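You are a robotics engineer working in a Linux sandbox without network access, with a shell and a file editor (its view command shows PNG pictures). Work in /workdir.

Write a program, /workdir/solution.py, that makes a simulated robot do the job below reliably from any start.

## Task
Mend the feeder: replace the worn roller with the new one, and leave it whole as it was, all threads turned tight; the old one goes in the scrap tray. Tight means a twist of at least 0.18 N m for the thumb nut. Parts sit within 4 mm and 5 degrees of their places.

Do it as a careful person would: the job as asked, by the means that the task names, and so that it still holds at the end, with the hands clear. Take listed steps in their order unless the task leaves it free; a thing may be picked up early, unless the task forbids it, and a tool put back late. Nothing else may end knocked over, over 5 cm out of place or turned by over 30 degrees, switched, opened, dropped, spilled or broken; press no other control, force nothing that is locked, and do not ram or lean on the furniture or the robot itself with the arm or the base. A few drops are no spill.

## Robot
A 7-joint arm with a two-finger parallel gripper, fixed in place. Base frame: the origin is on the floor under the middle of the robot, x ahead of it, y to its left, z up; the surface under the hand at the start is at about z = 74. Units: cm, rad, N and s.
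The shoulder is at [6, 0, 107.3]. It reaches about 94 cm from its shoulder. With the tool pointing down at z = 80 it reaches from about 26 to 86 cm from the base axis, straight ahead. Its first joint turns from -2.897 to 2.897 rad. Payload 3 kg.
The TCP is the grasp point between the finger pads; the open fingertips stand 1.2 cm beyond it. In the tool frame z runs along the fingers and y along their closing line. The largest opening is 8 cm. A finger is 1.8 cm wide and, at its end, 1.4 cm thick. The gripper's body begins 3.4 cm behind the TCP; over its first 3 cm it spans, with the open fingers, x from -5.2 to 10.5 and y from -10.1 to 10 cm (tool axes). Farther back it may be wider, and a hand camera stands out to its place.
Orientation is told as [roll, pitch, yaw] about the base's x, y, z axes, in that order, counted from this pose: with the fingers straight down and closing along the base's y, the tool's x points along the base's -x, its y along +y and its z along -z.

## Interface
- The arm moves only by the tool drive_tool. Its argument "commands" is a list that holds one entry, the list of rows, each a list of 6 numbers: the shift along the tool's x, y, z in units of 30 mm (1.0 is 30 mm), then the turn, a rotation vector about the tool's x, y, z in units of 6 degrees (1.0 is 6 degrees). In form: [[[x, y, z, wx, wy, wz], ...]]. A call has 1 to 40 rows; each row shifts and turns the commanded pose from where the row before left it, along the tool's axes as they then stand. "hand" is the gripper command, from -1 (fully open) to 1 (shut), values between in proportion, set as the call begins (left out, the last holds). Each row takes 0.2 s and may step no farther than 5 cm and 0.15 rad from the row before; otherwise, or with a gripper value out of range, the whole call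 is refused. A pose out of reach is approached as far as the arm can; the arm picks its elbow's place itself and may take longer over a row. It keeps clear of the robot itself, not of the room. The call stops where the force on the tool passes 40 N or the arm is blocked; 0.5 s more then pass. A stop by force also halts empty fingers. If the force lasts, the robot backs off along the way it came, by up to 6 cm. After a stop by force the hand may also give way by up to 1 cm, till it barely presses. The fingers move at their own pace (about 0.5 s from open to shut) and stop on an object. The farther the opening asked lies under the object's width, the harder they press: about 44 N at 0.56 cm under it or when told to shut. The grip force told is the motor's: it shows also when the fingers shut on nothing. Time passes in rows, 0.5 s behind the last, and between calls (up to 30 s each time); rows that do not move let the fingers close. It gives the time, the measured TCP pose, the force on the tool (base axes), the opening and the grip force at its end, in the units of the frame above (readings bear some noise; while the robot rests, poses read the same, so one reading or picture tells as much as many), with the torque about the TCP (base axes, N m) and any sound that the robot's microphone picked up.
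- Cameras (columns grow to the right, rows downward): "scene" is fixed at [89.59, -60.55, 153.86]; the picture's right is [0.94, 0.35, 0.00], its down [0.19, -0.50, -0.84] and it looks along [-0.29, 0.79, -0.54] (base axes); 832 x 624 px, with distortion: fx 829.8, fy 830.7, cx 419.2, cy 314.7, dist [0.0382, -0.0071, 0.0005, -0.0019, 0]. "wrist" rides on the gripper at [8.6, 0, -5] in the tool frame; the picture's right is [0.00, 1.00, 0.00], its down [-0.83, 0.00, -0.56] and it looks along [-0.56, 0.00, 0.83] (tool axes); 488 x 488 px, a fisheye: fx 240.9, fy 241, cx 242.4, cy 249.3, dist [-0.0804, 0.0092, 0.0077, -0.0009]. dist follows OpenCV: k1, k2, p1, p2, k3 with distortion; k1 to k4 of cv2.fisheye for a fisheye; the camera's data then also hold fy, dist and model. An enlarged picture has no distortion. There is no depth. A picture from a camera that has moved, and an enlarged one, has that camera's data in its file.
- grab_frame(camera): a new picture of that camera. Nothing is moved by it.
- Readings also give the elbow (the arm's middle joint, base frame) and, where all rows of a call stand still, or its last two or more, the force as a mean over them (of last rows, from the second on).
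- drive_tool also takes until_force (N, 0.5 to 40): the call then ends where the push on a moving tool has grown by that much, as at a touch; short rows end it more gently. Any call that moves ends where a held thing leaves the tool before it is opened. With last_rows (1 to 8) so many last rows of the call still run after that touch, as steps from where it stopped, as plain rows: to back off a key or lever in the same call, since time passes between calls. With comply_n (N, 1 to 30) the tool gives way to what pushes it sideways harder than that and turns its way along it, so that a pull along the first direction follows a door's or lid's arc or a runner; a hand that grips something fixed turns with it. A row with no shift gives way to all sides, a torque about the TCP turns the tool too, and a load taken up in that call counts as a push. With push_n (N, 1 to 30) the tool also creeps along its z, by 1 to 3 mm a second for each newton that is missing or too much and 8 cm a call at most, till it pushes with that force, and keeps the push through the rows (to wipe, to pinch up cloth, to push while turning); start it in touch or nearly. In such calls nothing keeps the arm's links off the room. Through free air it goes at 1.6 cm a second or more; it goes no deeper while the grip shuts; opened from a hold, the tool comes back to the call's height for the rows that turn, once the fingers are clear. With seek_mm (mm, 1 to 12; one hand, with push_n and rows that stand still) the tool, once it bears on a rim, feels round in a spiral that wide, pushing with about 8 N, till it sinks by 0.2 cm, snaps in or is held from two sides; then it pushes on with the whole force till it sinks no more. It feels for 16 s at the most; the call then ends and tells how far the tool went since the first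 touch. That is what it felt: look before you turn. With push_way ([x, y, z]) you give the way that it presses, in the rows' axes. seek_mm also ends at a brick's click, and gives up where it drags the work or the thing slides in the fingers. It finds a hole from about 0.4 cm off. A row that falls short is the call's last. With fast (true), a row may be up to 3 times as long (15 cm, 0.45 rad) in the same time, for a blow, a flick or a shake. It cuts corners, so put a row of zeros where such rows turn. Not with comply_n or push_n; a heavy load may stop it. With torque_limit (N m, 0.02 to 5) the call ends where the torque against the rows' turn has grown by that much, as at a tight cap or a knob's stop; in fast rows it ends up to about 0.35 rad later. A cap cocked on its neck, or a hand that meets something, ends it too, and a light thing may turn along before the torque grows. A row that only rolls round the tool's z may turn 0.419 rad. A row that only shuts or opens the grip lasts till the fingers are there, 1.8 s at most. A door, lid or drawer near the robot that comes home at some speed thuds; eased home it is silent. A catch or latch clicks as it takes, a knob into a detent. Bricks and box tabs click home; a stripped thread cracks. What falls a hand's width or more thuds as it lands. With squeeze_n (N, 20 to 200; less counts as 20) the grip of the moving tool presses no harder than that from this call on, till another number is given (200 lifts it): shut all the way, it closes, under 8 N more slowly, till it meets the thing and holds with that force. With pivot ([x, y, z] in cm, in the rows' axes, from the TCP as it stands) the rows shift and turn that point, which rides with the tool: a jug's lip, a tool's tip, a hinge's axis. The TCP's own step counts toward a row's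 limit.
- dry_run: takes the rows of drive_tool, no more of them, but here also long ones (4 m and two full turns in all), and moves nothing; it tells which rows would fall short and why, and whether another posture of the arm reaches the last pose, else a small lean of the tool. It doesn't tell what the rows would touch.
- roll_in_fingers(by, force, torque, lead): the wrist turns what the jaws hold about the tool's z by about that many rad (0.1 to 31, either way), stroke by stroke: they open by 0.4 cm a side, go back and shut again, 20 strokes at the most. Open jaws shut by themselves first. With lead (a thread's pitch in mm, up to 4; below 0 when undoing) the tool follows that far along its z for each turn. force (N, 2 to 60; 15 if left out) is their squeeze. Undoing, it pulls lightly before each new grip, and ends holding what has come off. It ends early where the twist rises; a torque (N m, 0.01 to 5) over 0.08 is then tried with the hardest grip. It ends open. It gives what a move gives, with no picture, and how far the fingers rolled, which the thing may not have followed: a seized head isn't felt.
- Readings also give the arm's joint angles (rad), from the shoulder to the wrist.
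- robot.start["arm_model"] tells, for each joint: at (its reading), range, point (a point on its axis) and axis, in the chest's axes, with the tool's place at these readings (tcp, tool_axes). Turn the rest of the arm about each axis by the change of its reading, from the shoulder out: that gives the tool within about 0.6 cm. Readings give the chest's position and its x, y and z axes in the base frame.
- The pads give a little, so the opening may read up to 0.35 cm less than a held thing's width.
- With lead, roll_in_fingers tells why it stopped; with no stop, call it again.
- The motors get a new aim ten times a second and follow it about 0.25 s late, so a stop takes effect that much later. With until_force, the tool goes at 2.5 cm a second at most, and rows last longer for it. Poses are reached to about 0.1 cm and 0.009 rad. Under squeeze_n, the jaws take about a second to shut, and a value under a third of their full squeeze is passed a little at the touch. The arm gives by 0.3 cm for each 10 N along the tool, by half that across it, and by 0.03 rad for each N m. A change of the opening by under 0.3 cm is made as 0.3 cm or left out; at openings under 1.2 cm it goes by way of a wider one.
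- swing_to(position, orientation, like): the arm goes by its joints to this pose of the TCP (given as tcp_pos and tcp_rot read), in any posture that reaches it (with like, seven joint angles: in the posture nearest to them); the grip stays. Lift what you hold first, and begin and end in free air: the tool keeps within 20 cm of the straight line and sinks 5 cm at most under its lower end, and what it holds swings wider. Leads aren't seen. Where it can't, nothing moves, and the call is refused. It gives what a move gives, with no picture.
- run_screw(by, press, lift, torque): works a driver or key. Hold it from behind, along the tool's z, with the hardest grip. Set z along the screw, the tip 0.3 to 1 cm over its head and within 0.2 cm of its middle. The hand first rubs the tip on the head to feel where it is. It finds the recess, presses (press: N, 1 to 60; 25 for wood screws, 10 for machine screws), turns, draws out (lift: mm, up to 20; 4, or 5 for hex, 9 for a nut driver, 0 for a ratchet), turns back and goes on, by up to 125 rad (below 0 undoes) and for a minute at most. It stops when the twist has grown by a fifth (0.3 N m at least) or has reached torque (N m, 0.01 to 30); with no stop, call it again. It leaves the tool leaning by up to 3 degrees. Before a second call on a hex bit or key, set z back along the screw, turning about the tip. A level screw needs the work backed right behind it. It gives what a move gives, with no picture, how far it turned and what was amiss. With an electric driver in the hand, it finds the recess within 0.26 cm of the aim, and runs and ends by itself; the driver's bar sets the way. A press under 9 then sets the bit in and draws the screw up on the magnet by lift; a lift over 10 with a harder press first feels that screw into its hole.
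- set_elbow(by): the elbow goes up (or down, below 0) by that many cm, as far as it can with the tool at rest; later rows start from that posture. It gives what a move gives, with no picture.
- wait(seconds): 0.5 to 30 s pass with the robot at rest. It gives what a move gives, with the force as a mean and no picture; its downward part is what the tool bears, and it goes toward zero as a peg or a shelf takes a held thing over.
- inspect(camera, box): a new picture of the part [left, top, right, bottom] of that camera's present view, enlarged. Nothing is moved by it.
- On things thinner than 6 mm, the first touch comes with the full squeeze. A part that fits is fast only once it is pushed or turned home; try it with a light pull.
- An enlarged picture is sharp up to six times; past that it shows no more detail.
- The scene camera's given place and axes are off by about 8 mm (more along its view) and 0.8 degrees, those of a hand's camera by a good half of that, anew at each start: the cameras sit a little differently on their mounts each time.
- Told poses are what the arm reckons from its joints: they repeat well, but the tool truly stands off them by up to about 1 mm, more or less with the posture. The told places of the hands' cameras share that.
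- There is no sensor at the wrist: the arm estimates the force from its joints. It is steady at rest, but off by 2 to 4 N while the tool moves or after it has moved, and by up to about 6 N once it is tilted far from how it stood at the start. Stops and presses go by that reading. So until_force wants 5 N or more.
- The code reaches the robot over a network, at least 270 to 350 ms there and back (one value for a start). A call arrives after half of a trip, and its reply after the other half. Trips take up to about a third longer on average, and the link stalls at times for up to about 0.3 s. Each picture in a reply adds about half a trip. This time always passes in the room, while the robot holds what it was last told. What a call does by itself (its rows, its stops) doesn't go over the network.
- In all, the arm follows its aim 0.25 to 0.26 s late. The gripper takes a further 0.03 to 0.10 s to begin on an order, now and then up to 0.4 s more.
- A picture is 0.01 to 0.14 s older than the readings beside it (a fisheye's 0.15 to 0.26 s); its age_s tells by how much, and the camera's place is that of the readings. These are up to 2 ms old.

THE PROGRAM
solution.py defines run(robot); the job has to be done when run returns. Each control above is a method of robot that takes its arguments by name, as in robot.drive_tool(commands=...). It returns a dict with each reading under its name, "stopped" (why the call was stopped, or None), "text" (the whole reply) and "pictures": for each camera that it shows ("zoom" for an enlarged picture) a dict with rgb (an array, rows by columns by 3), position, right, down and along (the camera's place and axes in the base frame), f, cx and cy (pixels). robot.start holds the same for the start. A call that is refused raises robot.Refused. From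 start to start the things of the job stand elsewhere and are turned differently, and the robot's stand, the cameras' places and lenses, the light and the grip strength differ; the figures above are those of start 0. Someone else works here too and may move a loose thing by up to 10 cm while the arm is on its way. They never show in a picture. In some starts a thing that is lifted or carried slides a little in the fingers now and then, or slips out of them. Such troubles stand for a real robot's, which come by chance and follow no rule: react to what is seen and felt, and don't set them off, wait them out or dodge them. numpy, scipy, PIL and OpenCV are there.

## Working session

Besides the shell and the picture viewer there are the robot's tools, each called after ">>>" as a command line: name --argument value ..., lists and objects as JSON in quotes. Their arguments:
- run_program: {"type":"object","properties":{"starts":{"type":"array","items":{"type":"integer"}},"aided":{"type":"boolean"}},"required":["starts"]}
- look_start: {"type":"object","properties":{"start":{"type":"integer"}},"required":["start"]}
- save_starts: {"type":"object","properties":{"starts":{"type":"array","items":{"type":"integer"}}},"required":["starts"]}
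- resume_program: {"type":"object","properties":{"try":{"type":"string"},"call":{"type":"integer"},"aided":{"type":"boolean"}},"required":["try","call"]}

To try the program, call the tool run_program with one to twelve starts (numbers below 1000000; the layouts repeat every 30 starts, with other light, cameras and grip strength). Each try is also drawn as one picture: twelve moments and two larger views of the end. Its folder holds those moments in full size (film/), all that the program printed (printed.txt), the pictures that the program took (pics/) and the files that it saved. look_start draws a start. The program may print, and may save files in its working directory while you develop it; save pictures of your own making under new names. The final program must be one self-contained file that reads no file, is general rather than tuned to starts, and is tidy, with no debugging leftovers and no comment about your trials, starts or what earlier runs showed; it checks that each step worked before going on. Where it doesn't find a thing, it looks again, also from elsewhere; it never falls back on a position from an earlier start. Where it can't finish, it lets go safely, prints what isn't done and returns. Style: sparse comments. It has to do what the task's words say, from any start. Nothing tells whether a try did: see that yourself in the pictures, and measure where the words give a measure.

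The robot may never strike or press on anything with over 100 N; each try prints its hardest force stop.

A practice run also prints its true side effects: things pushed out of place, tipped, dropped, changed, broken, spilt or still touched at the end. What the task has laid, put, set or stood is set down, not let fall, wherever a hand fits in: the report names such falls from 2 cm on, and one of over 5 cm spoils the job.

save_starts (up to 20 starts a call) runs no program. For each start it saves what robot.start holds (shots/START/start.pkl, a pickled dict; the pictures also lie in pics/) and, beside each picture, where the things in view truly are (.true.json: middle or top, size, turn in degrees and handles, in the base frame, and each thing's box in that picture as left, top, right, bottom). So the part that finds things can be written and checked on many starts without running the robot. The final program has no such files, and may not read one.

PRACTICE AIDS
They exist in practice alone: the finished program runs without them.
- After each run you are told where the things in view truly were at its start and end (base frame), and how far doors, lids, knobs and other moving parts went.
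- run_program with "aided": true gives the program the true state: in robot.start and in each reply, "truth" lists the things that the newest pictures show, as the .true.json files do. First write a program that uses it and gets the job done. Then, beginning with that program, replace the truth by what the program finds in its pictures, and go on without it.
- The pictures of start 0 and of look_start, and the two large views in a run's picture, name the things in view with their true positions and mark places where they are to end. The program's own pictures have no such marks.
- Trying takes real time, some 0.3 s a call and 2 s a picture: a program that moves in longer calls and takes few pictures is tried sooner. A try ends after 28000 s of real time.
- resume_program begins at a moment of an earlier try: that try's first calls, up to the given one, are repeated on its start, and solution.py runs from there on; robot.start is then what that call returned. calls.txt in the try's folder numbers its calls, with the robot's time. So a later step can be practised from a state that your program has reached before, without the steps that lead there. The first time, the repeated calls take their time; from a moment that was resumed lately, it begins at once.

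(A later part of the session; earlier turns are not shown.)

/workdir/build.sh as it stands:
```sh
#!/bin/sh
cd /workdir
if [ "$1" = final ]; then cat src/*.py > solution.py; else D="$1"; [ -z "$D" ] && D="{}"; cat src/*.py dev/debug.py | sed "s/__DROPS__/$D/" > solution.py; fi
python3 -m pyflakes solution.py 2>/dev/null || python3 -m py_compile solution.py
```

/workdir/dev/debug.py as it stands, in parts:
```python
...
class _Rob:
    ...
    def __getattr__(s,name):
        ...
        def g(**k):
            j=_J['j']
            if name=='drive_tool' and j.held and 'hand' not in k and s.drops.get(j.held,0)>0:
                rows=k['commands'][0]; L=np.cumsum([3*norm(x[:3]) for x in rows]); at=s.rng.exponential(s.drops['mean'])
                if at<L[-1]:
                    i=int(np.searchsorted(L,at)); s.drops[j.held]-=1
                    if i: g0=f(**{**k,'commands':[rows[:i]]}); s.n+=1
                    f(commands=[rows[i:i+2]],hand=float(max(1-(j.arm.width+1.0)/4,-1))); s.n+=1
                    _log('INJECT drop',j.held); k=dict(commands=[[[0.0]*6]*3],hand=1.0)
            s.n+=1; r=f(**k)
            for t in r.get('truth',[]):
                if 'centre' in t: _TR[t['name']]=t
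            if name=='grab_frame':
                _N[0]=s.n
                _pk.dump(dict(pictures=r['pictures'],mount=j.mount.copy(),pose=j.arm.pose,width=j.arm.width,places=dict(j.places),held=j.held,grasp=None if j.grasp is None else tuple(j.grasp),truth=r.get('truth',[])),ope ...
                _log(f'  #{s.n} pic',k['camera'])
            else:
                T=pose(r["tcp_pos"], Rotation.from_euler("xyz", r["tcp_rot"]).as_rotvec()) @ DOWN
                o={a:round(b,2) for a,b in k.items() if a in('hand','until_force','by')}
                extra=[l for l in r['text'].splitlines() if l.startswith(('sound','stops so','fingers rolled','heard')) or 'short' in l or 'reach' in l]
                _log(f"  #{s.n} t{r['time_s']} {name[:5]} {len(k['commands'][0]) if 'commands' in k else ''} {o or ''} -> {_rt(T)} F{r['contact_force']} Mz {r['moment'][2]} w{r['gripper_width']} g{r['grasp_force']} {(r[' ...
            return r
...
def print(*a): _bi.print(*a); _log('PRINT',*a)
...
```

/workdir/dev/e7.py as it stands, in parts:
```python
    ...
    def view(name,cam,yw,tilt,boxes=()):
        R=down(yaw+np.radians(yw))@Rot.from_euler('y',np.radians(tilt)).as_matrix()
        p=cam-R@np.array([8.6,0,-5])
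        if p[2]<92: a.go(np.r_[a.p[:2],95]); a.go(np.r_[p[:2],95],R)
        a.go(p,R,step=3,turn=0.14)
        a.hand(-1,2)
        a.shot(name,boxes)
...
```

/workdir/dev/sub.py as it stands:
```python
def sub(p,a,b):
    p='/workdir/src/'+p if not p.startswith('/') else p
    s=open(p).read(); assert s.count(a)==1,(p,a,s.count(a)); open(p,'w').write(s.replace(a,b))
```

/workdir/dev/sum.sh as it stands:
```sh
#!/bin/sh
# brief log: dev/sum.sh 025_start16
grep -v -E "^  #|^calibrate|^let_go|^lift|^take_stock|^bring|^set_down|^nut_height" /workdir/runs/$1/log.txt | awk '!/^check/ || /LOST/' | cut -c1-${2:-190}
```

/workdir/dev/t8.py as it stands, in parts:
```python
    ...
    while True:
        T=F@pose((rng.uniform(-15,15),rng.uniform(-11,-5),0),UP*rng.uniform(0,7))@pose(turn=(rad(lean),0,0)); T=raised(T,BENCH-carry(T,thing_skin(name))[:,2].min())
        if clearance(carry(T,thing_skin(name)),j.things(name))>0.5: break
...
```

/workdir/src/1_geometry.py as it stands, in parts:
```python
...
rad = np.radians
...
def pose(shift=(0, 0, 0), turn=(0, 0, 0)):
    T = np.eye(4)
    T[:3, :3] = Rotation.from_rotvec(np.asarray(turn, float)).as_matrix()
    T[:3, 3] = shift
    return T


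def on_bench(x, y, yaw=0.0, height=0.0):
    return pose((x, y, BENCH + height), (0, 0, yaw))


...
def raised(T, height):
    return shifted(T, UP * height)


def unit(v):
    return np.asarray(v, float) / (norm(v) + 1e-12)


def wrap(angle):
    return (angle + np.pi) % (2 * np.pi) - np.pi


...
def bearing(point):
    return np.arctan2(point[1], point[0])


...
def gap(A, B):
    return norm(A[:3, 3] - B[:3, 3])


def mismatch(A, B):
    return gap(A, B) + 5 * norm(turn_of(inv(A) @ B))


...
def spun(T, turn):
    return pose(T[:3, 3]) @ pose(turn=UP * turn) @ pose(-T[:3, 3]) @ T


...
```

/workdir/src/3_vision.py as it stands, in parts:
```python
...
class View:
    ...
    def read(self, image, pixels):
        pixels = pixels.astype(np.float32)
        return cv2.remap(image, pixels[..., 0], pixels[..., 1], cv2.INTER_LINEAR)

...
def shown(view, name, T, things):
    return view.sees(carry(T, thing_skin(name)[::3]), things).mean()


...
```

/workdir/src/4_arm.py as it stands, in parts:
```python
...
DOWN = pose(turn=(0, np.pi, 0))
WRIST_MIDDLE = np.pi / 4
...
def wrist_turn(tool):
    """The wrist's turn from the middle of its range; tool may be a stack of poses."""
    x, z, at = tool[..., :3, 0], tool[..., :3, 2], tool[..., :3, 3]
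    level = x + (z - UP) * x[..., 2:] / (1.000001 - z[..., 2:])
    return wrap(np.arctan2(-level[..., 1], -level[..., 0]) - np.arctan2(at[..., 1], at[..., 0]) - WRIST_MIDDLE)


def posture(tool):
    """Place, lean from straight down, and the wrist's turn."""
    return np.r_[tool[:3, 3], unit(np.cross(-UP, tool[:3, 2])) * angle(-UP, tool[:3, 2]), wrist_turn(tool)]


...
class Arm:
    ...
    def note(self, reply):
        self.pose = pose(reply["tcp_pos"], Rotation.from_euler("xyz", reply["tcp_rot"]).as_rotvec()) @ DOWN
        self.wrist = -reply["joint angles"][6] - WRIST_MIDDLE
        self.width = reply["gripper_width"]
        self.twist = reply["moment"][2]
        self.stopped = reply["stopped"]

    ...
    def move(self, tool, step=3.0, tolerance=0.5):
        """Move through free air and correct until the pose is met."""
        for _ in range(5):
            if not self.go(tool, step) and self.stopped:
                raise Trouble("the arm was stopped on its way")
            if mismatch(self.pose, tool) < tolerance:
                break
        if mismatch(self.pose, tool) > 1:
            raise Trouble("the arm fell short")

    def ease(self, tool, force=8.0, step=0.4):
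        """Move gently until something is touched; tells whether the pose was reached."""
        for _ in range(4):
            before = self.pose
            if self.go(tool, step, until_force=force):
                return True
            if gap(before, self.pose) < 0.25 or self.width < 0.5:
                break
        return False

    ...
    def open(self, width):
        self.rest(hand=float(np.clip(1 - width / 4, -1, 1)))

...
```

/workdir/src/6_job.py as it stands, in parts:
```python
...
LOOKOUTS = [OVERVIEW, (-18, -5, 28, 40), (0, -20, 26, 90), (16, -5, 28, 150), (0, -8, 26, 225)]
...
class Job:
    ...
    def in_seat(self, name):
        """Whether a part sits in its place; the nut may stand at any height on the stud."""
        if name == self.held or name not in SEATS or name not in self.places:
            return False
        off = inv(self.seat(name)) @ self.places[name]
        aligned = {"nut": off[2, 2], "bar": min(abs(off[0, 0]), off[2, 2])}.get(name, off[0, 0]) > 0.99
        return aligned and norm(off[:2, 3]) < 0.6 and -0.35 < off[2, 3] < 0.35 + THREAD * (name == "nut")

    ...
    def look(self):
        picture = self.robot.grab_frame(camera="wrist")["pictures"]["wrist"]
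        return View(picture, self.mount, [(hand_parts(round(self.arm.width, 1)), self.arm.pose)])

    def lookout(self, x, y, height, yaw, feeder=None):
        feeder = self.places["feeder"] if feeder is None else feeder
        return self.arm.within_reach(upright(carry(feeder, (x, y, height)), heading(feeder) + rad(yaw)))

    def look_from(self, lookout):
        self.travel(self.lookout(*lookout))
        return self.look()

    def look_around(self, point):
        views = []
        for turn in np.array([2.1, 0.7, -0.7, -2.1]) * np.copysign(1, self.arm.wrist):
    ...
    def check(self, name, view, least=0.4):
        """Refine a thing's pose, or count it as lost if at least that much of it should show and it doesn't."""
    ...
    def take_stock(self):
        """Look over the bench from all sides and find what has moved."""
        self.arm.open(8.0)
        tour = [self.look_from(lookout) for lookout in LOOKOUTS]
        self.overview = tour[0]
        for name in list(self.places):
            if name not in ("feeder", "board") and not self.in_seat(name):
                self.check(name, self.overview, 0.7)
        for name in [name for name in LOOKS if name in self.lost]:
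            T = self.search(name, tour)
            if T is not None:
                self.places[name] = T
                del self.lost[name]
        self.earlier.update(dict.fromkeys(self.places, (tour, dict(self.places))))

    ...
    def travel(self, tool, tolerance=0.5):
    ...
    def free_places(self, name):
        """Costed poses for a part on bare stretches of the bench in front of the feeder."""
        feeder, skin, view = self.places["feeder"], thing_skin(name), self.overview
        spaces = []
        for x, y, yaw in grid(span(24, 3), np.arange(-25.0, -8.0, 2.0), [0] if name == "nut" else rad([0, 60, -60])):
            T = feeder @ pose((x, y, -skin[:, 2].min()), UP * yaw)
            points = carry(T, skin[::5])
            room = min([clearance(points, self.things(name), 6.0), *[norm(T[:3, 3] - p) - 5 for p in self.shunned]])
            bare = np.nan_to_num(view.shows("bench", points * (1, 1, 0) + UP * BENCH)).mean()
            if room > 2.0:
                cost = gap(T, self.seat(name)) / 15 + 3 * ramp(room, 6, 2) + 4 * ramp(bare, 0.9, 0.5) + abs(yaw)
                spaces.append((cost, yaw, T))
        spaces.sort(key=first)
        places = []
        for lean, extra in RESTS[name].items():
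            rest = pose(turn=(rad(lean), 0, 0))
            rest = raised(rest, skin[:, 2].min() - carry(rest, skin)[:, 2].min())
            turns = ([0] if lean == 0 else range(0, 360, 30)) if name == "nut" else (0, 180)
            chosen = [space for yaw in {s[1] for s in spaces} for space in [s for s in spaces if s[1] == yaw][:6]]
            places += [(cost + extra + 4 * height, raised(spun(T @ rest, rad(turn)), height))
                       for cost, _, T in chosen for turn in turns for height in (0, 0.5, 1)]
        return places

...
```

```bash
cd /workdir && cat > /tmp/ed.py <<'EOF'
exec(open('/workdir/dev/sub.py').read())
sub('6_job.py','''            places += [(cost + extra + 4 * height, raised(spun(T @ rest, rad(turn)), height))
                       for cost, _, T in chosen for turn in turns for height in (0, 0.5, 1)]
''','''            for (cost, _, T), turn in product(chosen, turns):
                T = spun(T @ rest, rad(turn))
                facing_away = (abs(lean) == 90) * T[:2, 2] @ unit(T[:2, 3])
                places += [(cost + extra + 3 * facing_away + 4 * height, raised(T, height)) for height in (0, 0.5, 1)]
''')
EOF
python3 /tmp/ed.py; sed -i 's/rng.uniform(-11,-5)/rng.uniform(-22,-6)/' dev/t8.py; (timeout 500 python3 dev/t8.py nut 180 2 > /tmp/a.txt 2>&1 & timeout 500 python3 dev/t8.py bar 180 1 > /tmp/b.txt 2>&1; wait); cat /tmp/a.txt /tmp/b.txt; ./build.sh "{'nut':1,'bar':1,'new roller':1,'worn roller':1,'mean':25}"
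```

```text
026_start10 at [ -7. -17.] [tilt 180 lean 50 size 3.1] [tilt 102 lean 22 size 3.1] [tilt 0 lean 0 size 3.1] SEAT 5s
026_start14 at [-12. -12.] [tilt 180 lean 50 size 3.1] [tilt 102 lean 32 size 3.1] [tilt 0 lean 0 size 3.1] SEAT 5s
026_start21 at [ -9. -21.] [tilt 180 lean 50 size 3.1] [tilt 102 lean 22 size 3.1] [tilt 0 lean 0 size 3.1] SEAT 3s
026_start22 at [  5. -13.] [tilt 180 lean 50 size 3.1] [tilt 102 lean 22 size 3.1] [tilt 0 lean 0 size 3.1] SEAT 4s
026_start23 at [ -2. -11.] [tilt 180 lean 50 size 3.1] [tilt 102 lean 27 size 3.1] [tilt 0 lean 0 size 3.1] SEAT 4s
026_start24 at [ -3. -19.] [tilt 180 lean 50 size 3.1] [tilt 102 lean 22 size 3.1] [tilt 0 lean 0 size 3.1] SEAT 4s
026_start26 at [ 0. -8.] [tilt 180 lean 50 size 3.1] [tilt 102 lean 32 size 3.1] [tilt 0 lean 0 size 3.1] SEAT 4s
026_start27 at [-5. -7.] [tilt 180 lean 50 size 3.1] [tilt 102 lean 22 size 3.1] [tilt 0 lean 0 size 3.1] SEAT 4s
026_start28 at [  6. -20.] [tilt 180 lean 50 size 3.1] [tilt 102 lean 22 size 3.1] [tilt 0 lean 0 size 3.1] SEAT 3s
026_start29 at [-9. -8.] [tilt 180 lean 50 size 3.1] [tilt 102 lean 22 size 3.1] [tilt 0 lean 0 size 3.1] SEAT 3s
026_start3 at [ 10. -12.] [tilt 180 lean 50 size 3.1] [tilt 102 lean 22 size 3.1] [tilt 0 lean 0 size 3.1] SEAT 3s
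026_start9 at [  0. -13.] [tilt 180 lean 50 size 3.1] [tilt 102 lean 22 size 3.1] [tilt 0 lean 0 size 3.1] SEAT 3s
026_start10 at [ 13. -17.] [tilt 180 lean 0 size 3.2] [tilt 90 lean 0 size 3.2] [tilt 90 lean 30 size 7.0] SEAT 3s
026_start14 at [-14. -10.] [tilt 180 lean 0 size 3.2] [tilt 90 lean 40 size 7.0] SEAT 2s
026_start21 at [ -1. -20.] [tilt 180 lean 0 size 3.2] [tilt 90 lean 30 size 7.0] SEAT 1s
026_start22 at [ -9. -18.] [tilt 180 lean 0 size 3.2] [tilt 90 lean 30 size 7.0] SEAT 2s
026_start23 at [ -7. -14.] [tilt 180 lean 0 size 3.2] [tilt 90 lean 30 size 7.0] SEAT 2s
026_start24 at [ -7. -19.] [tilt 180 lean 0 size 3.2] [tilt 90 lean 30 size 7.0] SEAT 2s
026_start26 at [  0. -20.] [tilt 180 lean 0 size 3.2] [tilt 90 lean 30 size 7.0] SEAT 2s
026_start27 at [  8. -12.] [tilt 180 lean 0 size 3.2] [tilt 90 lean 20 size 7.0] [tilt 90 lean 50 size 7.0] SEAT 3s
026_start28 at [-14. -14.] [tilt 180 lean 0 size 3.2] [tilt 90 lean 30 size 7.0] SEAT 2s
026_start29 at [-13. -12.] [tilt 180 lean 0 size 3.2] [tilt 90 lean 20 size 7.0] [tilt 90 lean 50 size 7.0] SEAT 2s
026_start3 at [  3. -18.] [tilt 180 lean 0 size 3.2] [tilt 90 lean 30 size 7.0] SEAT 1s
026_start9 at [  0. -14.] [tilt 180 lean 0 size 3.2] [tilt 90 lean 30 size 7.0] SEAT 1s
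```

>>> run_program --starts '[22,23,2,4]' --aided true

```text
start 22: the program ran to its end; ended at 1197 s after 454 calls; force stops 0; side effects: none; picture: runs/028_start22/film.png
truly, at the start (base frame, cm): new roller middle [55.0, 45.2, 76.0], turned -97.0 degrees; pressure bar middle [71.5, 35.0, 82.5], turned -90.0 degrees; thumb nut middle [71.5, 26.2, 83.2], turned -90.0 degrees; worn roller middle [71.5, 34.5, 78.5], turned -90.0 degrees; scrap tray top [85.2, 8.6, 74.4], turned -81.0 degrees
truly, at the end (base frame, cm): new roller middle [71.4, 34.7, 78.5], turned -90.0 degrees; pressure bar middle [71.5, 35.1, 82.5], turned -90.0 degrees; thumb nut middle [71.5, 26.2, 83.2], turned -115.0 degrees; worn roller middle [85.4, 7.5, 76.4], turned -79.0 degrees; scrap tray top [85.6, 7.7, 74.4], turned -79.0 degrees; leaflet middle [94.9, 42.6, 87.3], turned -92.0 degrees; roller cradle middle [67.9, 56.6, 75.8], turned -62.0 degrees
Trying to take the thumb nut off: the nut slipped out of the fingers.
Trying to take the pressure bar off: the bar slipped out of the fingers.
Trying to lay the worn roller in the scrap tray: the worn roller slipped out of the fingers.
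Trying to fit the new roller: the new roller slipped out of the fingers.
The feeder is mended.

start 23: the program ran to its end; ended at 769 s after 279 calls; force stops 0; side effects: none; picture: runs/028_start23/film.png
truly, at the start (base frame, cm): new roller middle [73.8, 24.3, 76.0], turned -15.0 degrees; pressure bar middle [71.5, 10.0, 82.5], turned -90.0 degrees; thumb nut middle [71.5, 1.2, 83.2], turned -90.0 degrees; worn roller middle [71.5, 9.5, 78.5], turned -90.0 degrees; scrap tray top [67.2, -17.5, 74.4], turned -74.0 degrees
truly, at the end (base frame, cm): new roller middle [73.8, 24.3, 76.0], turned -15.0 degrees; pressure bar middle [54.6, 16.0, 75.6], turned -90.0 degrees; thumb nut middle [61.1, -1.7, 75.6], turned 142.0 degrees; worn roller middle [67.1, -17.8, 76.4], turned -74.0 degrees; scrap tray top [67.2, -17.5, 74.4], turned -74.0 degrees; leaflet middle [96.5, 14.3, 87.3], turned -88.0 degrees; roller cradle middle [65.6, 36.8, 75.8], turned -92.0 degrees
Trying to take the thumb nut off: the nut slipped out of the fingers.
Trying to lay the worn roller in the scrap tray: the worn roller slipped out of the fingers.
Trying to fit the new roller: the arm fell short.
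Trying to fit the new roller: the arm fell short.
Trying to fit the new roller: the arm fell short.
Trying to fit the new roller: the arm fell short.
Trying to fit the new roller: the arm fell short.
Trying to fit the new roller: the arm fell short.
Not done: fit the new roller; put the pressure bar back; screw the thumb nut on tight.

start 2: the program ran to its end; ended at 1087 s after 404 calls; force stops 0; side effects: none; picture: runs/028_start2/film.png
truly, at the start (base frame, cm): new roller middle [38.4, 47.4, 76.0], turned -26.0 degrees; pressure bar middle [57.6, 50.6, 82.5], turned -45.0 degrees; thumb nut middle [63.9, 44.3, 83.2], turned -45.0 degrees; worn roller middle [58.0, 50.2, 78.5], turned -45.0 degrees; scrap tray top [75.5, 38.1, 74.4], turned -29.0 degrees
truly, at the end (base frame, cm): new roller middle [58.0, 50.2, 78.5], turned -45.0 degrees; pressure bar middle [57.6, 50.6, 82.5], turned -45.0 degrees; thumb nut middle [63.9, 44.3, 83.2], turned 127.0 degrees; worn roller middle [75.7, 38.1, 76.4], turned -29.0 degrees; scrap tray top [75.5, 38.2, 74.4], turned -29.0 degrees; roller cradle middle [43.9, 70.4, 75.8], turned -54.0 degrees; leaflet middle [82.5, 60.3, 87.3], turned -43.0 degrees
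Trying to take the thumb nut off: the nut slipped out of the fingers.
Trying to take the pressure bar off: the bar slipped out of the fingers.
Trying to lay the worn roller in the scrap tray: the worn roller slipped out of the fingers.
The feeder is mended.

start 4: the program ran to its end; ended at 1164 s after 441 calls; force stops 0; side effects: none; picture: runs/028_start4/film.png
truly, at the start (base frame, cm): new roller middle [45.8, 49.7, 76.0], turned -177.0 degrees; pressure bar middle [61.2, 54.1, 82.5], turned -45.0 degrees; thumb nut middle [67.4, 47.9, 83.2], turned -45.0 degrees; worn roller middle [61.5, 53.7, 78.5], turned -45.0 degrees; scrap tray top [75.1, 32.1, 74.4], turned -23.0 degrees
truly, at the end (base frame, cm): new roller middle [61.6, 53.7, 78.5], turned -45.0 degrees; pressure bar middle [61.1, 54.1, 82.5], turned -45.0 degrees; thumb nut middle [67.4, 47.9, 83.2], turned -72.0 degrees; worn roller middle [75.1, 31.8, 76.4], turned -23.0 degrees; scrap tray top [75.1, 32.0, 74.4], turned -23.0 degrees; leaflet middle [71.4, 74.8, 87.3], turned -50.0 degrees; roller cradle middle [48.1, 74.5, 75.8], turned -45.0 degrees
Trying to take the pressure bar off: the bar slipped out of the fingers.
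Trying to fit the new roller: the new roller slipped out of the fingers.
The feeder is mended.
```

```bash
cd /workdir && grep -n "fell short" runs/028_start23/log.txt | head -2; n=$(grep -n "fell short" runs/028_start23/log.txt | head -1 | cut -d: -f1); sed -n "$((n-22)),$((n+2))p" runs/028_start23/log.txt | cut -c1-260
```

```text
295:PRINT Trying to fit the new roller: the arm fell short.
323:PRINT Trying to fit the new roller: the arm fell short.
  #181 pic wrist
  #182 t548.6 drive 11  -> [ -0.12 -20.    26.08] lean 0 w -0.97 F[0.3, -0.8, -0.4] Mz -0.02 w8.01 g0.0  
  #183 pic wrist
  #184 t552.8 drive 14  -> [15.96 -5.04 27.97] lean 0 w 0.35 F[-0.7, -0.3, -0.8] Mz -0.09 w8.01 g0.2  
  #185 pic wrist
  #186 t556.7 drive 12  -> [ 0.02 -7.98 25.94] lean 0 w 1.42 F[-0.7, 0.3, -0.6] Mz 0.02 w8.01 g0.1  
  #187 pic wrist
check bar shown 1.00 share 1.00 res 0.86 [ -5.96 -16.9    0.7 ] x[1. 0. 0.] z[-0.  0.  1.] rival [1.0][0.86]  TRUE [ -6.03 -16.97   1.6 ] yaw -0 tilt 0 z [74.0, 77.2]
check tray shown 0.88 share 0.96 res 0.98 [27.59 -4.24 -0.  ] x[-0.96 -0.27  0.  ] z[0. 0. 1.] rival [0.96][0.98]  TRUE [27.49 -4.43  1.7 ] yaw 16 tilt 0 z [74.0, 77.5]
check cradle shown 1.00 share 0.79 res 0.98 [-27.06  -5.86   0.  ] x[-1.    0.04  0.  ] z[0. 0. 1.] rival [0.79][0.98]  TRUE [-26.81  -5.94   1.8 ] yaw -2 tilt 0 z [74.0, 77.6]
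check new roller shown 1.00 share 0.78 res 0.85 [-14.43   1.8    1.96] x[0.26 0.97 0.  ] z[-0.15  0.04  0.99] rival [0.78][0.85]  TRUE [-14.3    2.24   2.  ] yaw 75 tilt 0 z [74.0, 78.0]
check nut shown 1.00 share 0.68 res 0.84 [ 11.58 -10.53   1.6 ] x[ 0.06  0.06 -1.  ] z[ 0.76 -0.65  0.  ] rival [0.68][0.84]  TRUE [ 11.68 -10.5    1.6 ] yaw 232 tilt 90 z [73.4, 77.9]
check worn roller shown 1.00 share 0.65 res 0.54 [27.21 -4.58  2.4 ] x[ 0.96  0.28 -0.  ] z[0. 0. 1.] rival [0.6][0.55]  TRUE [27.79 -4.53  2.4 ] yaw 16 tilt 7 z [74.1, 78.6]
refit new roller
pick new roller
plan new roller cost 3.0 at [2.46 0.   0.6 ] z [-0.1  -0.   -0.99] open 6.4 tool [-13.93   4.22   2.54] lean 15 w 1.78 5.3s
  #188 t565.0 drive 4 {'hand': -0.6} -> [ 0.09 -7.99 25.9 ] lean 0 w 1.41 F[-0.7, 0.4, -0.7] Mz 0.02 w6.39 g0.0  
  #189 t567.9 drive 7  -> [-12.86   3.17  12.01] lean 13 w 1.72 F[-0.9, -0.6, 0.4] Mz -0.15 w6.39 g0.1  ['out of reach, approached as far as the arm can: row 7 (row 7: joint 1 at its end (1 is at the shoulder); short by 3.5 cm and 0.07 rad)']
  #190 t568.9 drive 1  -> [-12.83   3.18  12.07] lean 13 w 1.72 F[-1.0, -0.5, 0.2] Mz -0.16 w6.39 g0.0  ['out of reach, approached as far as the arm can: row 1 (row 1: joint 1 at its end (1 is at the shoulder); short by 3.4 cm and 0.07 rad)']
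  #191 t570.0 drive 1  -> [-12.84   3.17  12.06] lean 13 w 1.72 F[-1.0, -0.5, 0.1] Mz -0.16 w6.39 g0.1  ['out of reach, approached as far as the arm can: row 1 (row 1: joint 1 at its end (1 is at the shoulder); short by 3.5 cm and 0.07 rad)']
  #192 t571.1 drive 1  -> [-12.83   3.18  12.06] lean 13 w 1.72 F[-1.0, -0.7, 0.2] Mz -0.17 w6.39 g0.2  ['out of reach, approached as far as the arm can: row 1 (row 1: joint 1 at its end (1 is at the shoulder); short by 3.5 cm and 0.07 rad)']
  #193 t572.1 drive 1  -> [-12.84   3.17  12.06] lean 13 w 1.72 F[-1.0, -0.6, 0.3] Mz -0.16 w6.39 g0.1  ['out of reach, approached as far as the arm can: row 1 (row 1: joint 1 at its end (1 is at the shoulder); short by 3.5 cm and 0.07 rad)']
PRINT Trying to fit the new roller: the arm fell short.
take_stock
  #194 t574.0 drive 4 {'hand': -1.0} -> [-12.84   3.17  12.06] lean 13 w 1.72 F[-0.8, -0.7, 0.2] Mz -0.17 w8.01 g0.0  
```

```bash
cd /workdir && dev/sum.sh 028_start22 170 | grep -v "^feel\|^search tray\|^search cradle" | head -90
```

```text
survey
suspects new roller [[-10.66 -16.36   2.63] [-16.28 -34.52  13.06] [ -8.37  16.77   7.14]] 0.3s TRUE [-10.1  -16.57   2.  ] yaw -7 tilt 0 z [74.0, 78.0]
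locate new roller #34 [-10.65 -16.45   1.97] x[ 0.99 -0.12  0.  ] z[-0.02 -0.13  0.99] ev 0.9 of 16 5.1s TRUE [-10.1  -16.57   2.  ] yaw -7 tilt 0 z [74.0, 78.0]
search new roller [-10.65 -16.45   1.97] x[ 0.99 -0.12  0.  ] z[-0.02 -0.13  0.99] TRUE [-10.1  -16.57   2.  ] yaw -7 tilt 0 z [74.0, 78.0]
take_off nut
unscrew
INJECT drop nut
lose nut
PRINT Trying to take the thumb nut off: the nut slipped out of the fingers.
suspects nut [[  8.78  -0.02  10.34] [-15.48  19.32  11.92] [ 48.64  24.56  12.03]] 0.6s TRUE [ 8.92 -0.09  9.9 ] yaw 1 tilt 0 z [83.0, 84.8]
locate nut #73 [8.83 0.   9.95] x[ 0.65 -0.76 -0.02] z[ 0.01 -0.02  1.  ] ev 0.92 of 19 5.7s TRUE [ 8.92 -0.09  9.9 ] yaw 1 tilt 0 z [83.0, 84.8]
search nut [8.83 0.   9.95] x[ 0.65 -0.76 -0.02] z[ 0.01 -0.02  1.  ] TRUE [ 8.92 -0.09  9.9 ] yaw 1 tilt 0 z [83.0, 84.8]
take_off nut
unscrew
park
take_off bar
pick bar
plan bar cost 0.0 at [0.   0.   2.15] z [ 0. -0. -1.] open 4.2 tool [0.   0.   9.75] lean 0 w 0.33 0.8s
park
INJECT drop bar
lose bar
PRINT Trying to take the pressure bar off: the bar slipped out of the fingers.
lose new roller
check new roller shown 1.00 share 0.07 res 0.12 [-10.6  -16.46   1.97] x[ 0.99 -0.13  0.  ] z[-0.02 -0.13  0.99] rival [0.85][0.93] LOST TRUE [-11.11 -21.06   2.  ] yaw -
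suspects new roller [[-11.55 -20.76   2.64] [-15.91 -34.27  13.02] [ -8.36  16.8    7.1 ]] 0.4s TRUE [-11.11 -21.06   2.  ] yaw -12 tilt 119 z [73.3, 78.7]
locate new roller #136 [-11.66 -20.88   2.01] x[ 0.98 -0.21  0.  ] z[-0.01 -0.03  1.  ] ev 0.91 of 18 5.4s TRUE [-11.11 -21.06   2.  ] yaw -12 tilt 119 z [73.3, 78.7]
search new roller [-11.66 -20.88   2.01] x[ 0.98 -0.21  0.  ] z[-0.01 -0.03  1.  ] TRUE [-11.11 -21.06   2.  ] yaw -12 tilt 119 z [73.3, 78.7]
suspects bar [[  1.1  -14.26   2.62]] 0.9s TRUE [  1.8  -14.48   1.6 ] yaw -0 tilt 0 z [74.0, 77.2]
locate bar #144 [  1.72 -14.37   0.67] x[-1.    0.01 -0.  ] z[-0.   -0.01  1.  ] ev 0.83 of 66 21.3s TRUE [  1.8  -14.48   1.6 ] yaw -0 tilt 0 z [74.0, 77.2]
search bar [  1.72 -14.37   0.67] x[ 1.   -0.01  0.  ] z[-0.   -0.01  1.  ] TRUE [  1.8  -14.48   1.6 ] yaw -0 tilt 0 z [74.0, 77.2]
take_off bar
scrap
pick worn roller
plan worn roller cost 1.4 at [-0.06  0.    0.6 ] z [ 0.1  -0.   -0.99] open 4.7 tool [-0.06 -0.07  5.09] lean 9 w 0.32 0.5s
INJECT drop worn roller
lose worn roller
PRINT Trying to lay the worn roller in the scrap tray: the worn roller slipped out of the fingers.
suspects worn roller [[15.75  3.41  3.79] [11.26  1.65  6.23] [ 3.46 -1.29  7.09]] 1.1s TRUE [16.42  4.4   2.  ] yaw -3 tilt 62 z [73.3, 78.7]
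locate worn roller #188 [15.84  4.51  1.99] x[ 1.   -0.04  0.  ] z[-0.01 -0.06  1.  ] ev 0.59 of 24 5.7s TRUE [16.42  4.4   2.  ] yaw -3 tilt 62 z [73.3, 78.7]
search worn roller [15.84  4.51  1.99] x[ 1.   -0.04  0.  ] z[-0.01 -0.06  1.  ] TRUE [16.42  4.4   2.  ] yaw -3 tilt 62 z [73.3, 78.7]
scrap
pick worn roller
plan worn roller cost 0.6 at [-0.06  0.    0.6 ] z [ 0.1  -0.   -0.99] open 6.4 tool [15.77  4.44  2.58] lean 9 w 0.49 0.2s
plan worn roller cost 0.6 at [-0.06  0.    0.6 ] z [ 0.1  -0.   -0.99] open 6.4 tool [15.78  4.43  2.58] lean 9 w 0.49 0.2s
refit new roller
pick new roller
plan new roller cost 0.6 at [-0.06  0.    0.6 ] z [ 0.1  -0.   -0.99] open 6.4 tool [-11.62 -20.94   2.61] lean 9 w -0.18 0.1s
plan new roller cost 0.6 at [-0.06  0.    0.6 ] z [ 0.1  -0.   -0.99] open 6.4 tool [-11.76 -20.91   2.61] lean 9 w -0.18 0.1s
INJECT drop new roller
lose new roller
PRINT Trying to fit the new roller: the new roller slipped out of the fingers.
suspects new roller [[ -5.14  -9.44   2.74] [-16.09 -34.5   12.92] [ -8.44  16.76   7.1 ]] 0.3s TRUE [-4.6  -9.47  2.  ] yaw -5 tilt 117 z [73.3, 78.7]
locate new roller #254 [-5.21 -9.38  2.01] x[ 1.   -0.09  0.01] z[-0.02 -0.13  0.99] ev 0.9 of 16 3.6s TRUE [-4.6  -9.47  2.  ] yaw -5 tilt 117 z [73.3, 78.7]
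search new roller [-5.21 -9.38  2.01] x[ 1.   -0.09  0.01] z[-0.02 -0.13  0.99] TRUE [-4.6  -9.47  2.  ] yaw -5 tilt 117 z [73.3, 78.7]
refit new roller
pick new roller
plan new roller cost 3.9 at [2.56 0.   0.58] z [-0.26 -0.   -0.97] open 6.4 tool [-2.66 -9.55  2.6 ] lean 16 w 0.13 3.2s
plan new roller cost 3.9 at [2.56 0.   0.58] z [-0.26 -0.   -0.97] open 6.4 tool [-2.72 -9.56  2.6 ] lean 16 w 0.12 2.9s
park
pick new roller
plan new roller cost 0.6 at [-0.06  0.    0.6 ] z [ 0.1  -0.   -0.99] open 6.4 tool [  0.01 -24.87   2.59] lean 9 w 0.14 0.1s
plan new roller cost 0.6 at [-0.06  0.    0.6 ] z [ 0.1  -0.   -0.99] open 6.4 tool [  0.04 -24.84   2.59] lean 9 w 0.14 0.1s
refit bar
pick bar
plan bar cost 0.0 at [0.   0.   2.15] z [ 0. -0. -1.] open 4.2 tool [  1.85 -14.27   2.82] lean 0 w 0.26 0.0s
plan bar cost 0.0 at [0.   0.   2.15] z [ 0. -0. -1.] open 4.2 tool [  1.71 -14.37   2.82] lean 0 w 0.25 0.0s
lose worn roller
check worn roller shown 1.00 share 0.28 res 0.37 [27.22 13.76  2.4 ] x[ 0.98  0.18 -0.  ] z[ 0.02 -0.12  0.99] rival [0.26][0.37] LOST TRUE [27.63 13.79  2.4 ] yaw 11 til
suspects worn roller [[ 3.57 -0.76  8.06] [-3.75 -0.36  8.47] [26.61  9.28  3.27]] 0.8s TRUE [27.63 13.79  2.4 ] yaw 11 tilt 67 z [73.8, 79.0]
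locate worn roller #345 None ev 0.0 of 16 2.8s TRUE [27.63 13.79  2.4 ] yaw 11 tilt 67 z [73.8, 79.0]
locate worn roller #353 None ev 0.0 of 16 3.0s TRUE [27.63 13.79  2.4 ] yaw 11 tilt 67 z [73.8, 79.0]
locate worn roller #361 [27.06 13.76  2.29] x[0.98 0.18 0.01] z[-0.02  0.07  1.  ] ev 0.5 of 18 3.4s TRUE [27.63 13.79  2.4 ] yaw 11 tilt 67 z [73.8, 79.0]
search worn roller [27.06 13.76  2.29] x[0.98 0.18 0.01] z[-0.02  0.07  1.  ] TRUE [27.63 13.79  2.4 ] yaw 11 tilt 67 z [73.8, 79.0]
screw_on
refit nut
pick nut
plan nut cost 0.0 at [0.  0.  0.5] z [ 0. -0. -1.] open 5.5 tool [ 15.08 -10.98   1.4 ] lean 0 w 0.09 0.2s
plan nut cost 0.0 at [0.  0.  0.5] z [ 0. -0. -1.] open 5.5 tool [ 15.01 -10.96   1.4 ] lean 0 w 0.07 0.2s
tighten 0.59
withdraw
PRINT The feeder is mended.
```

```bash
cd /workdir && ls runs/028_start23 | grep -v pkl; head -c 700 runs/028_start23/calls.txt; python3 - <<'EOF'
import json,glob
f=sorted(glob.glob('/workdir/runs/028_start23/pics/*.json'))
print(len(f)); print(open(f[5]).read()[:600])
EOF
cp solution.py /tmp/sol_keep.py
cat > solution.py <<'EOF'
def run(robot):
    s=robot.start
    print(s['joint angles'],s['elbow'],s['tcp_pos'],s['tcp_rot'])
    print(s.get('arm_model'))
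    for by in (10,10):
        r=robot.set_elbow(by=by); print(r['joint angles'],r['elbow'],r['tcp_pos'],r['text'][-300:])
EOF
```

```text
calls.txt
film
film.png
log.txt
pics
printed.txt
solution.py
1 0.2 s grab_frame
2 4.1 s drive_tool
3 4.4 s grab_frame
4 7.4 s drive_tool
5 7.7 s grab_frame
6 11.1 s drive_tool
7 11.4 s grab_frame
8 17.3 s drive_tool
9 17.7 s grab_frame
10 21.1 s drive_tool
11 21.4 s grab_frame
12 28.3 s drive_tool
13 28.7 s grab_frame
14 33.2 s drive_tool
15 33.6 s grab_frame
16 37.5 s drive_tool
17 40.3 s drive_tool
18 40.7 s grab_frame
19 43.9 s drive_tool
20 44.3 s grab_frame
21 47.5 s drive_tool
22 47.9 s grab_frame
23 51.8 s drive_tool
24 52.1 s grab_frame
25 55.6 s drive_tool
26 56.0 s grab_frame
27 59.5 s drive_tool
28 59.9 s grab_frame
29 63.2 s drive_tool
30 63.5 s grab_frame
31 67.1 s drive_tool
32 67.5 s grab_frame
33 70.9 s drive_tool
34 71.3 s grab_frame
94
{"position": [67.27, 24.88, 97.86], "right": [0.8125, 0.583, -0.0009], "down": [0.4813, -0.6699, 0.5653], "along": [0.3289, -0.4598, -0.8249], "f": 240.9, "cx": 242.4, "cy": 249.3, "fy": 241.0, "dist": [-0.0804, 0.0092, 0.0077, -0.0009], "model": "fisheye", "age_s": 0.17}
```

>>> resume_program --try "028_start23" --call 188

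```text
start 23: the program ran to its end; ended at 569 s after 2 calls; force stops 0; side effects: none; picture: runs/029_start23/film.png
truly, at the start (base frame, cm): new roller middle [73.8, 24.3, 76.0], turned -15.0 degrees; pressure bar middle [71.5, 10.0, 82.5], turned -90.0 degrees; thumb nut middle [71.5, 1.2, 83.2], turned -90.0 degrees; worn roller middle [71.5, 9.5, 78.5], turned -90.0 degrees; scrap tray top [67.2, -17.5, 74.4], turned -74.0 degrees
truly, at the end (base frame, cm): new roller middle [73.8, 24.3, 76.0], turned -15.0 degrees; pressure bar middle [54.6, 16.0, 75.6], turned -90.0 degrees; thumb nut middle [61.1, -1.7, 75.6], turned 142.0 degrees; worn roller middle [67.1, -17.8, 76.4], turned -74.0 degrees; scrap tray top [67.2, -17.5, 74.4], turned -74.0 degrees; leaflet middle [96.5, 14.3, 87.3], turned -88.0 degrees; roller cradle middle [65.6, 36.8, 75.8], turned -92.0 degrees; scrap tray middle [67.2, -17.5, 75.7], turned -74.0 degrees
[2.068, -0.993, -1.583, 1.944, -1.03, 1.363, -1.541] [25.9, -19.41, 124.5] [63.61, 9.9, 99.91] [0.004, 0.002, 2.353]
{'at': [0.43406, -0.588, -0.07767, 2.69671, -0.05166, 1.03114, 0.39375], 'range': [[-2.86234, 2.86234], [-1.72788, 1.72788], [-2.86234, 2.86234], [0.10472, 3.03687], [-2.86234, 2.86234], [-0.57596, 3.12414], [-3.64774, 2.07694]], 'point': [[6.0, 0.0, 0.0], [6.0, 0.0, 0.0], [-9.9, -7.37, 26.29], [-3.42, -5.07, 30.86], [31.06, 8.86, 18.23], [31.06, 8.86, 18.23], [39.19, 12.24, 7.53]], 'axis': [[0.0, 0.0, 1.0], [-0.4205, 0.9073, 0.0], [-0.5032, -0.2332, 0.8321], [-0.3606, 0.9317, 0.0431], [0.7922, 0.3303, -0.5131], [-0.3856, 0.9227, -0.0013], [0.0013, -0.0009, -1.0]], 'slides': [False, False, False, False, False, False, False], 'tcp': [39.21, 12.23, -2.47], 'tool_axes': [[-1.0, -0.0021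, -0.0013], [-0.0021, 1.0, -0.0009], [0.0013, -0.0009, -1.0]]}
[2.182, -0.496, -1.899, 1.997, -0.55, 1.045, -1.812] [22.3, -9.69, 133.81] [63.59, 9.93, 99.89] tact_force: [-0.7, 0.8, 0.4]
moment: [-0.11, -0.25, -0.09]
gripper_width: 6.39
grasp_force: 0.1
joint angles: [2.182, -0.496, -1.899, 1.997, -0.55, 1.045, -1.812]
elbow: [22.3, -9.69, 133.81]
chest position: [-0.03, 0.03, 107.29]
chest axes: [[1.0, 0.0, 0.0], [0.0, 1.0, -0.0001], [0.0, 0.0001, 1.0]]
[2.566, -0.257, -2.356, 2.019, -0.225, 0.955, -2.028] [20.6, -2.49, 136.41] [63.6, 9.92, 99.96] 07, -0.15]
gripper_width: 6.39
grasp_force: 0.1
joint angles: [2.566, -0.257, -2.356, 2.019, -0.225, 0.955, -2.028]
elbow: [20.6, -2.49, 136.41]
out of reach, approached as far as the arm can: row 1
chest position: [-0.02, 0.02, 107.29]
chest axes: [[1.0, 0.0, 0.0], [0.0, 1.0, 0.0], [0.0, 0.0, 1.0]]
```

```bash
cd /workdir && cat > /tmp/ed.py <<'EOF'
exec(open('/workdir/dev/sub.py').read())
sub('4_arm.py','''        self.wrist = -reply["joint angles"][6] - WRIST_MIDDLE
''','''        self.joints = reply["joint angles"]
        self.wrist = -self.joints[6] - WRIST_MIDDLE
''')
sub('4_arm.py','''    def ease(self, tool, force=8.0, step=0.4):
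''','''    def untwist(self):
        """Bring the elbow back over the line to the hand, if it has wandered; the hand needs room around it."""
        if max(abs(self.joints[2]), abs(self.joints[4])) > 0.5:
            tool = self.pose
            turn = self.wrist + wrap(wrist_turn(tool) - self.wrist) + WRIST_MIDDLE
            like = [bearing(tool[:3, 3] - self.shoulder), 0, 0, self.joints[3], 0, self.joints[5], -turn]
            with suppress(self.robot.Refused):
                self.note(self.robot.swing_to(position=tool[:3, 3].tolist(), like=np.array(like).tolist(),
                                              orientation=Rotation.from_matrix((tool @ DOWN)[:3, :3]).as_euler("xyz").tolist()))
                self.aim = self.pose

    def ease(self, tool, force=8.0, step=0.4):
''')
sub('/workdir/dev/debug.py',"""g{r['grasp_force']} {""","""g{r['grasp_force']} J{np.array(r['joint angles']).round(1)} {""")
EOF
python3 /tmp/ed.py; cat src/*.py > solution.py; cat >> solution.py <<'EOF'


def run(robot):
    np.set_printoptions(suppress=True,precision=2)
    j=Job(robot); a=j.arm
    F=on_bench(71.5,10,rad(-90)); j.places['feeder']=F
    print(a.joints,posture(a.pose)); a.untwist(); print(a.joints,posture(a.pose),a.stopped)
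    for k in range(3):
        for l in LOOKOUTS:
            a.move(j.lookout(*l),4.0); print(l,a.joints,round(a.wrist,2),posture(a.pose)[6].round(2))
EOF
```

```text
(no output)
```

>>> resume_program --try "028_start23" --call 188

```text
start 23: the program ran to its end; ended at 624 s after 16 calls; force stops 0; side effects: none; picture: runs/030_start23/film.png
truly, at the start (base frame, cm): new roller middle [73.8, 24.3, 76.0], turned -15.0 degrees; pressure bar middle [71.5, 10.0, 82.5], turned -90.0 degrees; thumb nut middle [71.5, 1.2, 83.2], turned -90.0 degrees; worn roller middle [71.5, 9.5, 78.5], turned -90.0 degrees; scrap tray top [67.2, -17.5, 74.4], turned -74.0 degrees
truly, at the end (base frame, cm): new roller middle [73.8, 24.3, 76.0], turned -15.0 degrees; pressure bar middle [54.6, 16.0, 75.6], turned -90.0 degrees; thumb nut middle [61.1, -1.7, 75.6], turned 142.0 degrees; worn roller middle [67.1, -17.8, 76.4], turned -74.0 degrees; scrap tray top [67.2, -17.5, 74.4], turned -74.0 degrees; roller cradle middle [65.6, 36.8, 75.8], turned -92.0 degrees; leaflet middle [96.5, 14.3, 87.3], turned -88.0 degrees; scrap tray middle [67.2, -17.5, 75.7], turned -74.0 degrees
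[2.068, -0.993, -1.583, 1.944, -1.03, 1.363, -1.541] [63.61  9.9  99.91 -0.    0.    0.    1.41]
[-0.18, 0.195, 0.365, 2.025, -0.091, 0.935, -2.121] [63.61  9.87 99.94 -0.   -0.    0.    1.41] None
(-4, -5, 37, 90) [0.047, 0.204, 0.199, 1.71, -0.045, 1.23, 0.258] -1.04 -0.99
(-18, -5, 28, 40) [0.291, 0.412, 0.166, 1.639, -0.075, 1.103, 1.353] -2.14 -2.06
(0, -20, 26, 90) [0.098, -0.15, 0.119, 2.443, 0.024, 0.843, 0.195] -0.98 -0.98
(16, -5, 28, 150) [-0.079, 0.23, -0.024, 1.902, 0.01, 1.016, -1.154] 0.37 0.35
(0, -8, 26, 225) [-0.014, 0.183, 0.194, 2.032, -0.047, 0.927, -2.149] 1.36 1.41
(-4, -5, 37, 90) [0.18, 0.199, 0.052, 1.714, -0.016, 1.227, 0.239] -1.02 -1.0
(-18, -5, 28, 40) [0.401, 0.403, 0.038, 1.649, -0.016, 1.089, 1.314] -2.1 -2.06
(0, -20, 26, 90) [0.227, -0.15, -0.009, 2.44, -0.007, 0.852, 0.218] -1.0 -0.98
(16, -5, 28, 150) [0.038, 0.234, -0.148, 1.901, 0.044, 1.018, -1.178] 0.39 0.35
(0, -8, 26, 225) [0.101, 0.18, 0.075, 2.03, -0.023, 0.932, -2.169] 1.38 1.42
(-4, -5, 37, 90) [0.276, 0.201, -0.054, 1.709, 0.014, 1.234, 0.222] -1.01 -1.0
(-18, -5, 28, 40) [0.487, 0.405, -0.061, 1.649, 0.023, 1.089, 1.295] -2.08 -2.06
(0, -20, 26, 90) [0.321, -0.15, -0.108, 2.44, -0.016, 0.848, 0.227] -1.01 -0.98
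(16, -5, 28, 150) [0.126, 0.236, -0.241, 1.902, 0.066, 1.012, -1.192] 0.41 0.35
(0, -8, 26, 225) [0.185, 0.182, -0.01, 2.025, -0.005, 0.937, -2.182] 1.4 1.42
```

```bash
cd /workdir && cat > /tmp/ed.py <<'EOF'
exec(open('/workdir/dev/sub.py').read())
sub('4_arm.py','''            tool = self.pose
            turn = self.wrist + wrap(wrist_turn(tool) - self.wrist) + WRIST_MIDDLE
            like = [bearing(tool[:3, 3] - self.shoulder), 0, 0, self.joints[3], 0, self.joints[5], -turn]
            with suppress(self.robot.Refused):
                self.note(self.robot.swing_to(position=tool[:3, 3].tolist(), like=np.array(like).tolist(),
                                              orientation=Rotation.from_matrix((tool @ DOWN)[:3, :3]).as_euler("xyz").tolist()))
                self.aim = self.pose
''','''            at, angles = self.pose[:3, 3], Rotation.from_matrix((self.pose @ DOWN)[:3, :3]).as_euler("xyz")
            turn = wrist_turn(self.pose) + WRIST_MIDDLE
            like = np.array([bearing(at - self.shoulder), 0, 0, self.joints[3], 0, self.joints[5], -turn])
            with suppress(self.robot.Refused):
                self.note(self.robot.swing_to(position=at.tolist(), orientation=angles.tolist(), like=like.tolist()))
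                self.aim = self.pose
''')
sub('4_arm.py','''        if mismatch(self.pose, tool) > 1:
            raise Trouble''','''        if mismatch(self.pose, tool) > 1:
            self.blocked.append(tool)
            raise Trouble''')
sub('6_job.py','''        self.travel(self.lookout(*lookout))
        return self.look()
''','''        self.travel(self.lookout(*lookout))
        if lookout in LOOKOUTS:
            self.arm.untwist()
        return self.look()
''')
sub('6_job.py','''        for name in list(self.places):
            if name not in ("feeder", "board") and not self.in_seat(name):
                self.check(name, self.overview, 0.7)
''','''        for name, T in list(self.places.items()):
            if name not in ("feeder", "board") and not self.in_seat(name):
                things = self.things(name)
                self.check(name, max(tour, key=lambda view: shown(view, name, T, things) ** 2 / gap(view.camera, T)), 0.7)
''')
EOF
python3 /tmp/ed.py; ./build.sh "{'nut':2,'bar':1,'new roller':1,'worn roller':1,'mean':22}"; cat > dev/brief.sh <<'EOF'
#!/bin/sh
# troubles only
for r in /workdir/runs/$1*; do echo "== $(basename $r)"; grep -E "LOST|^locate|PRINT|INJECT|swing|plan .* None|^tighten|Error" $r/log.txt | sed 's/  */ /g' | cut -c1-${2:-170}; done
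EOF
chmod +x dev/brief.sh
```

```text
(no output)
```

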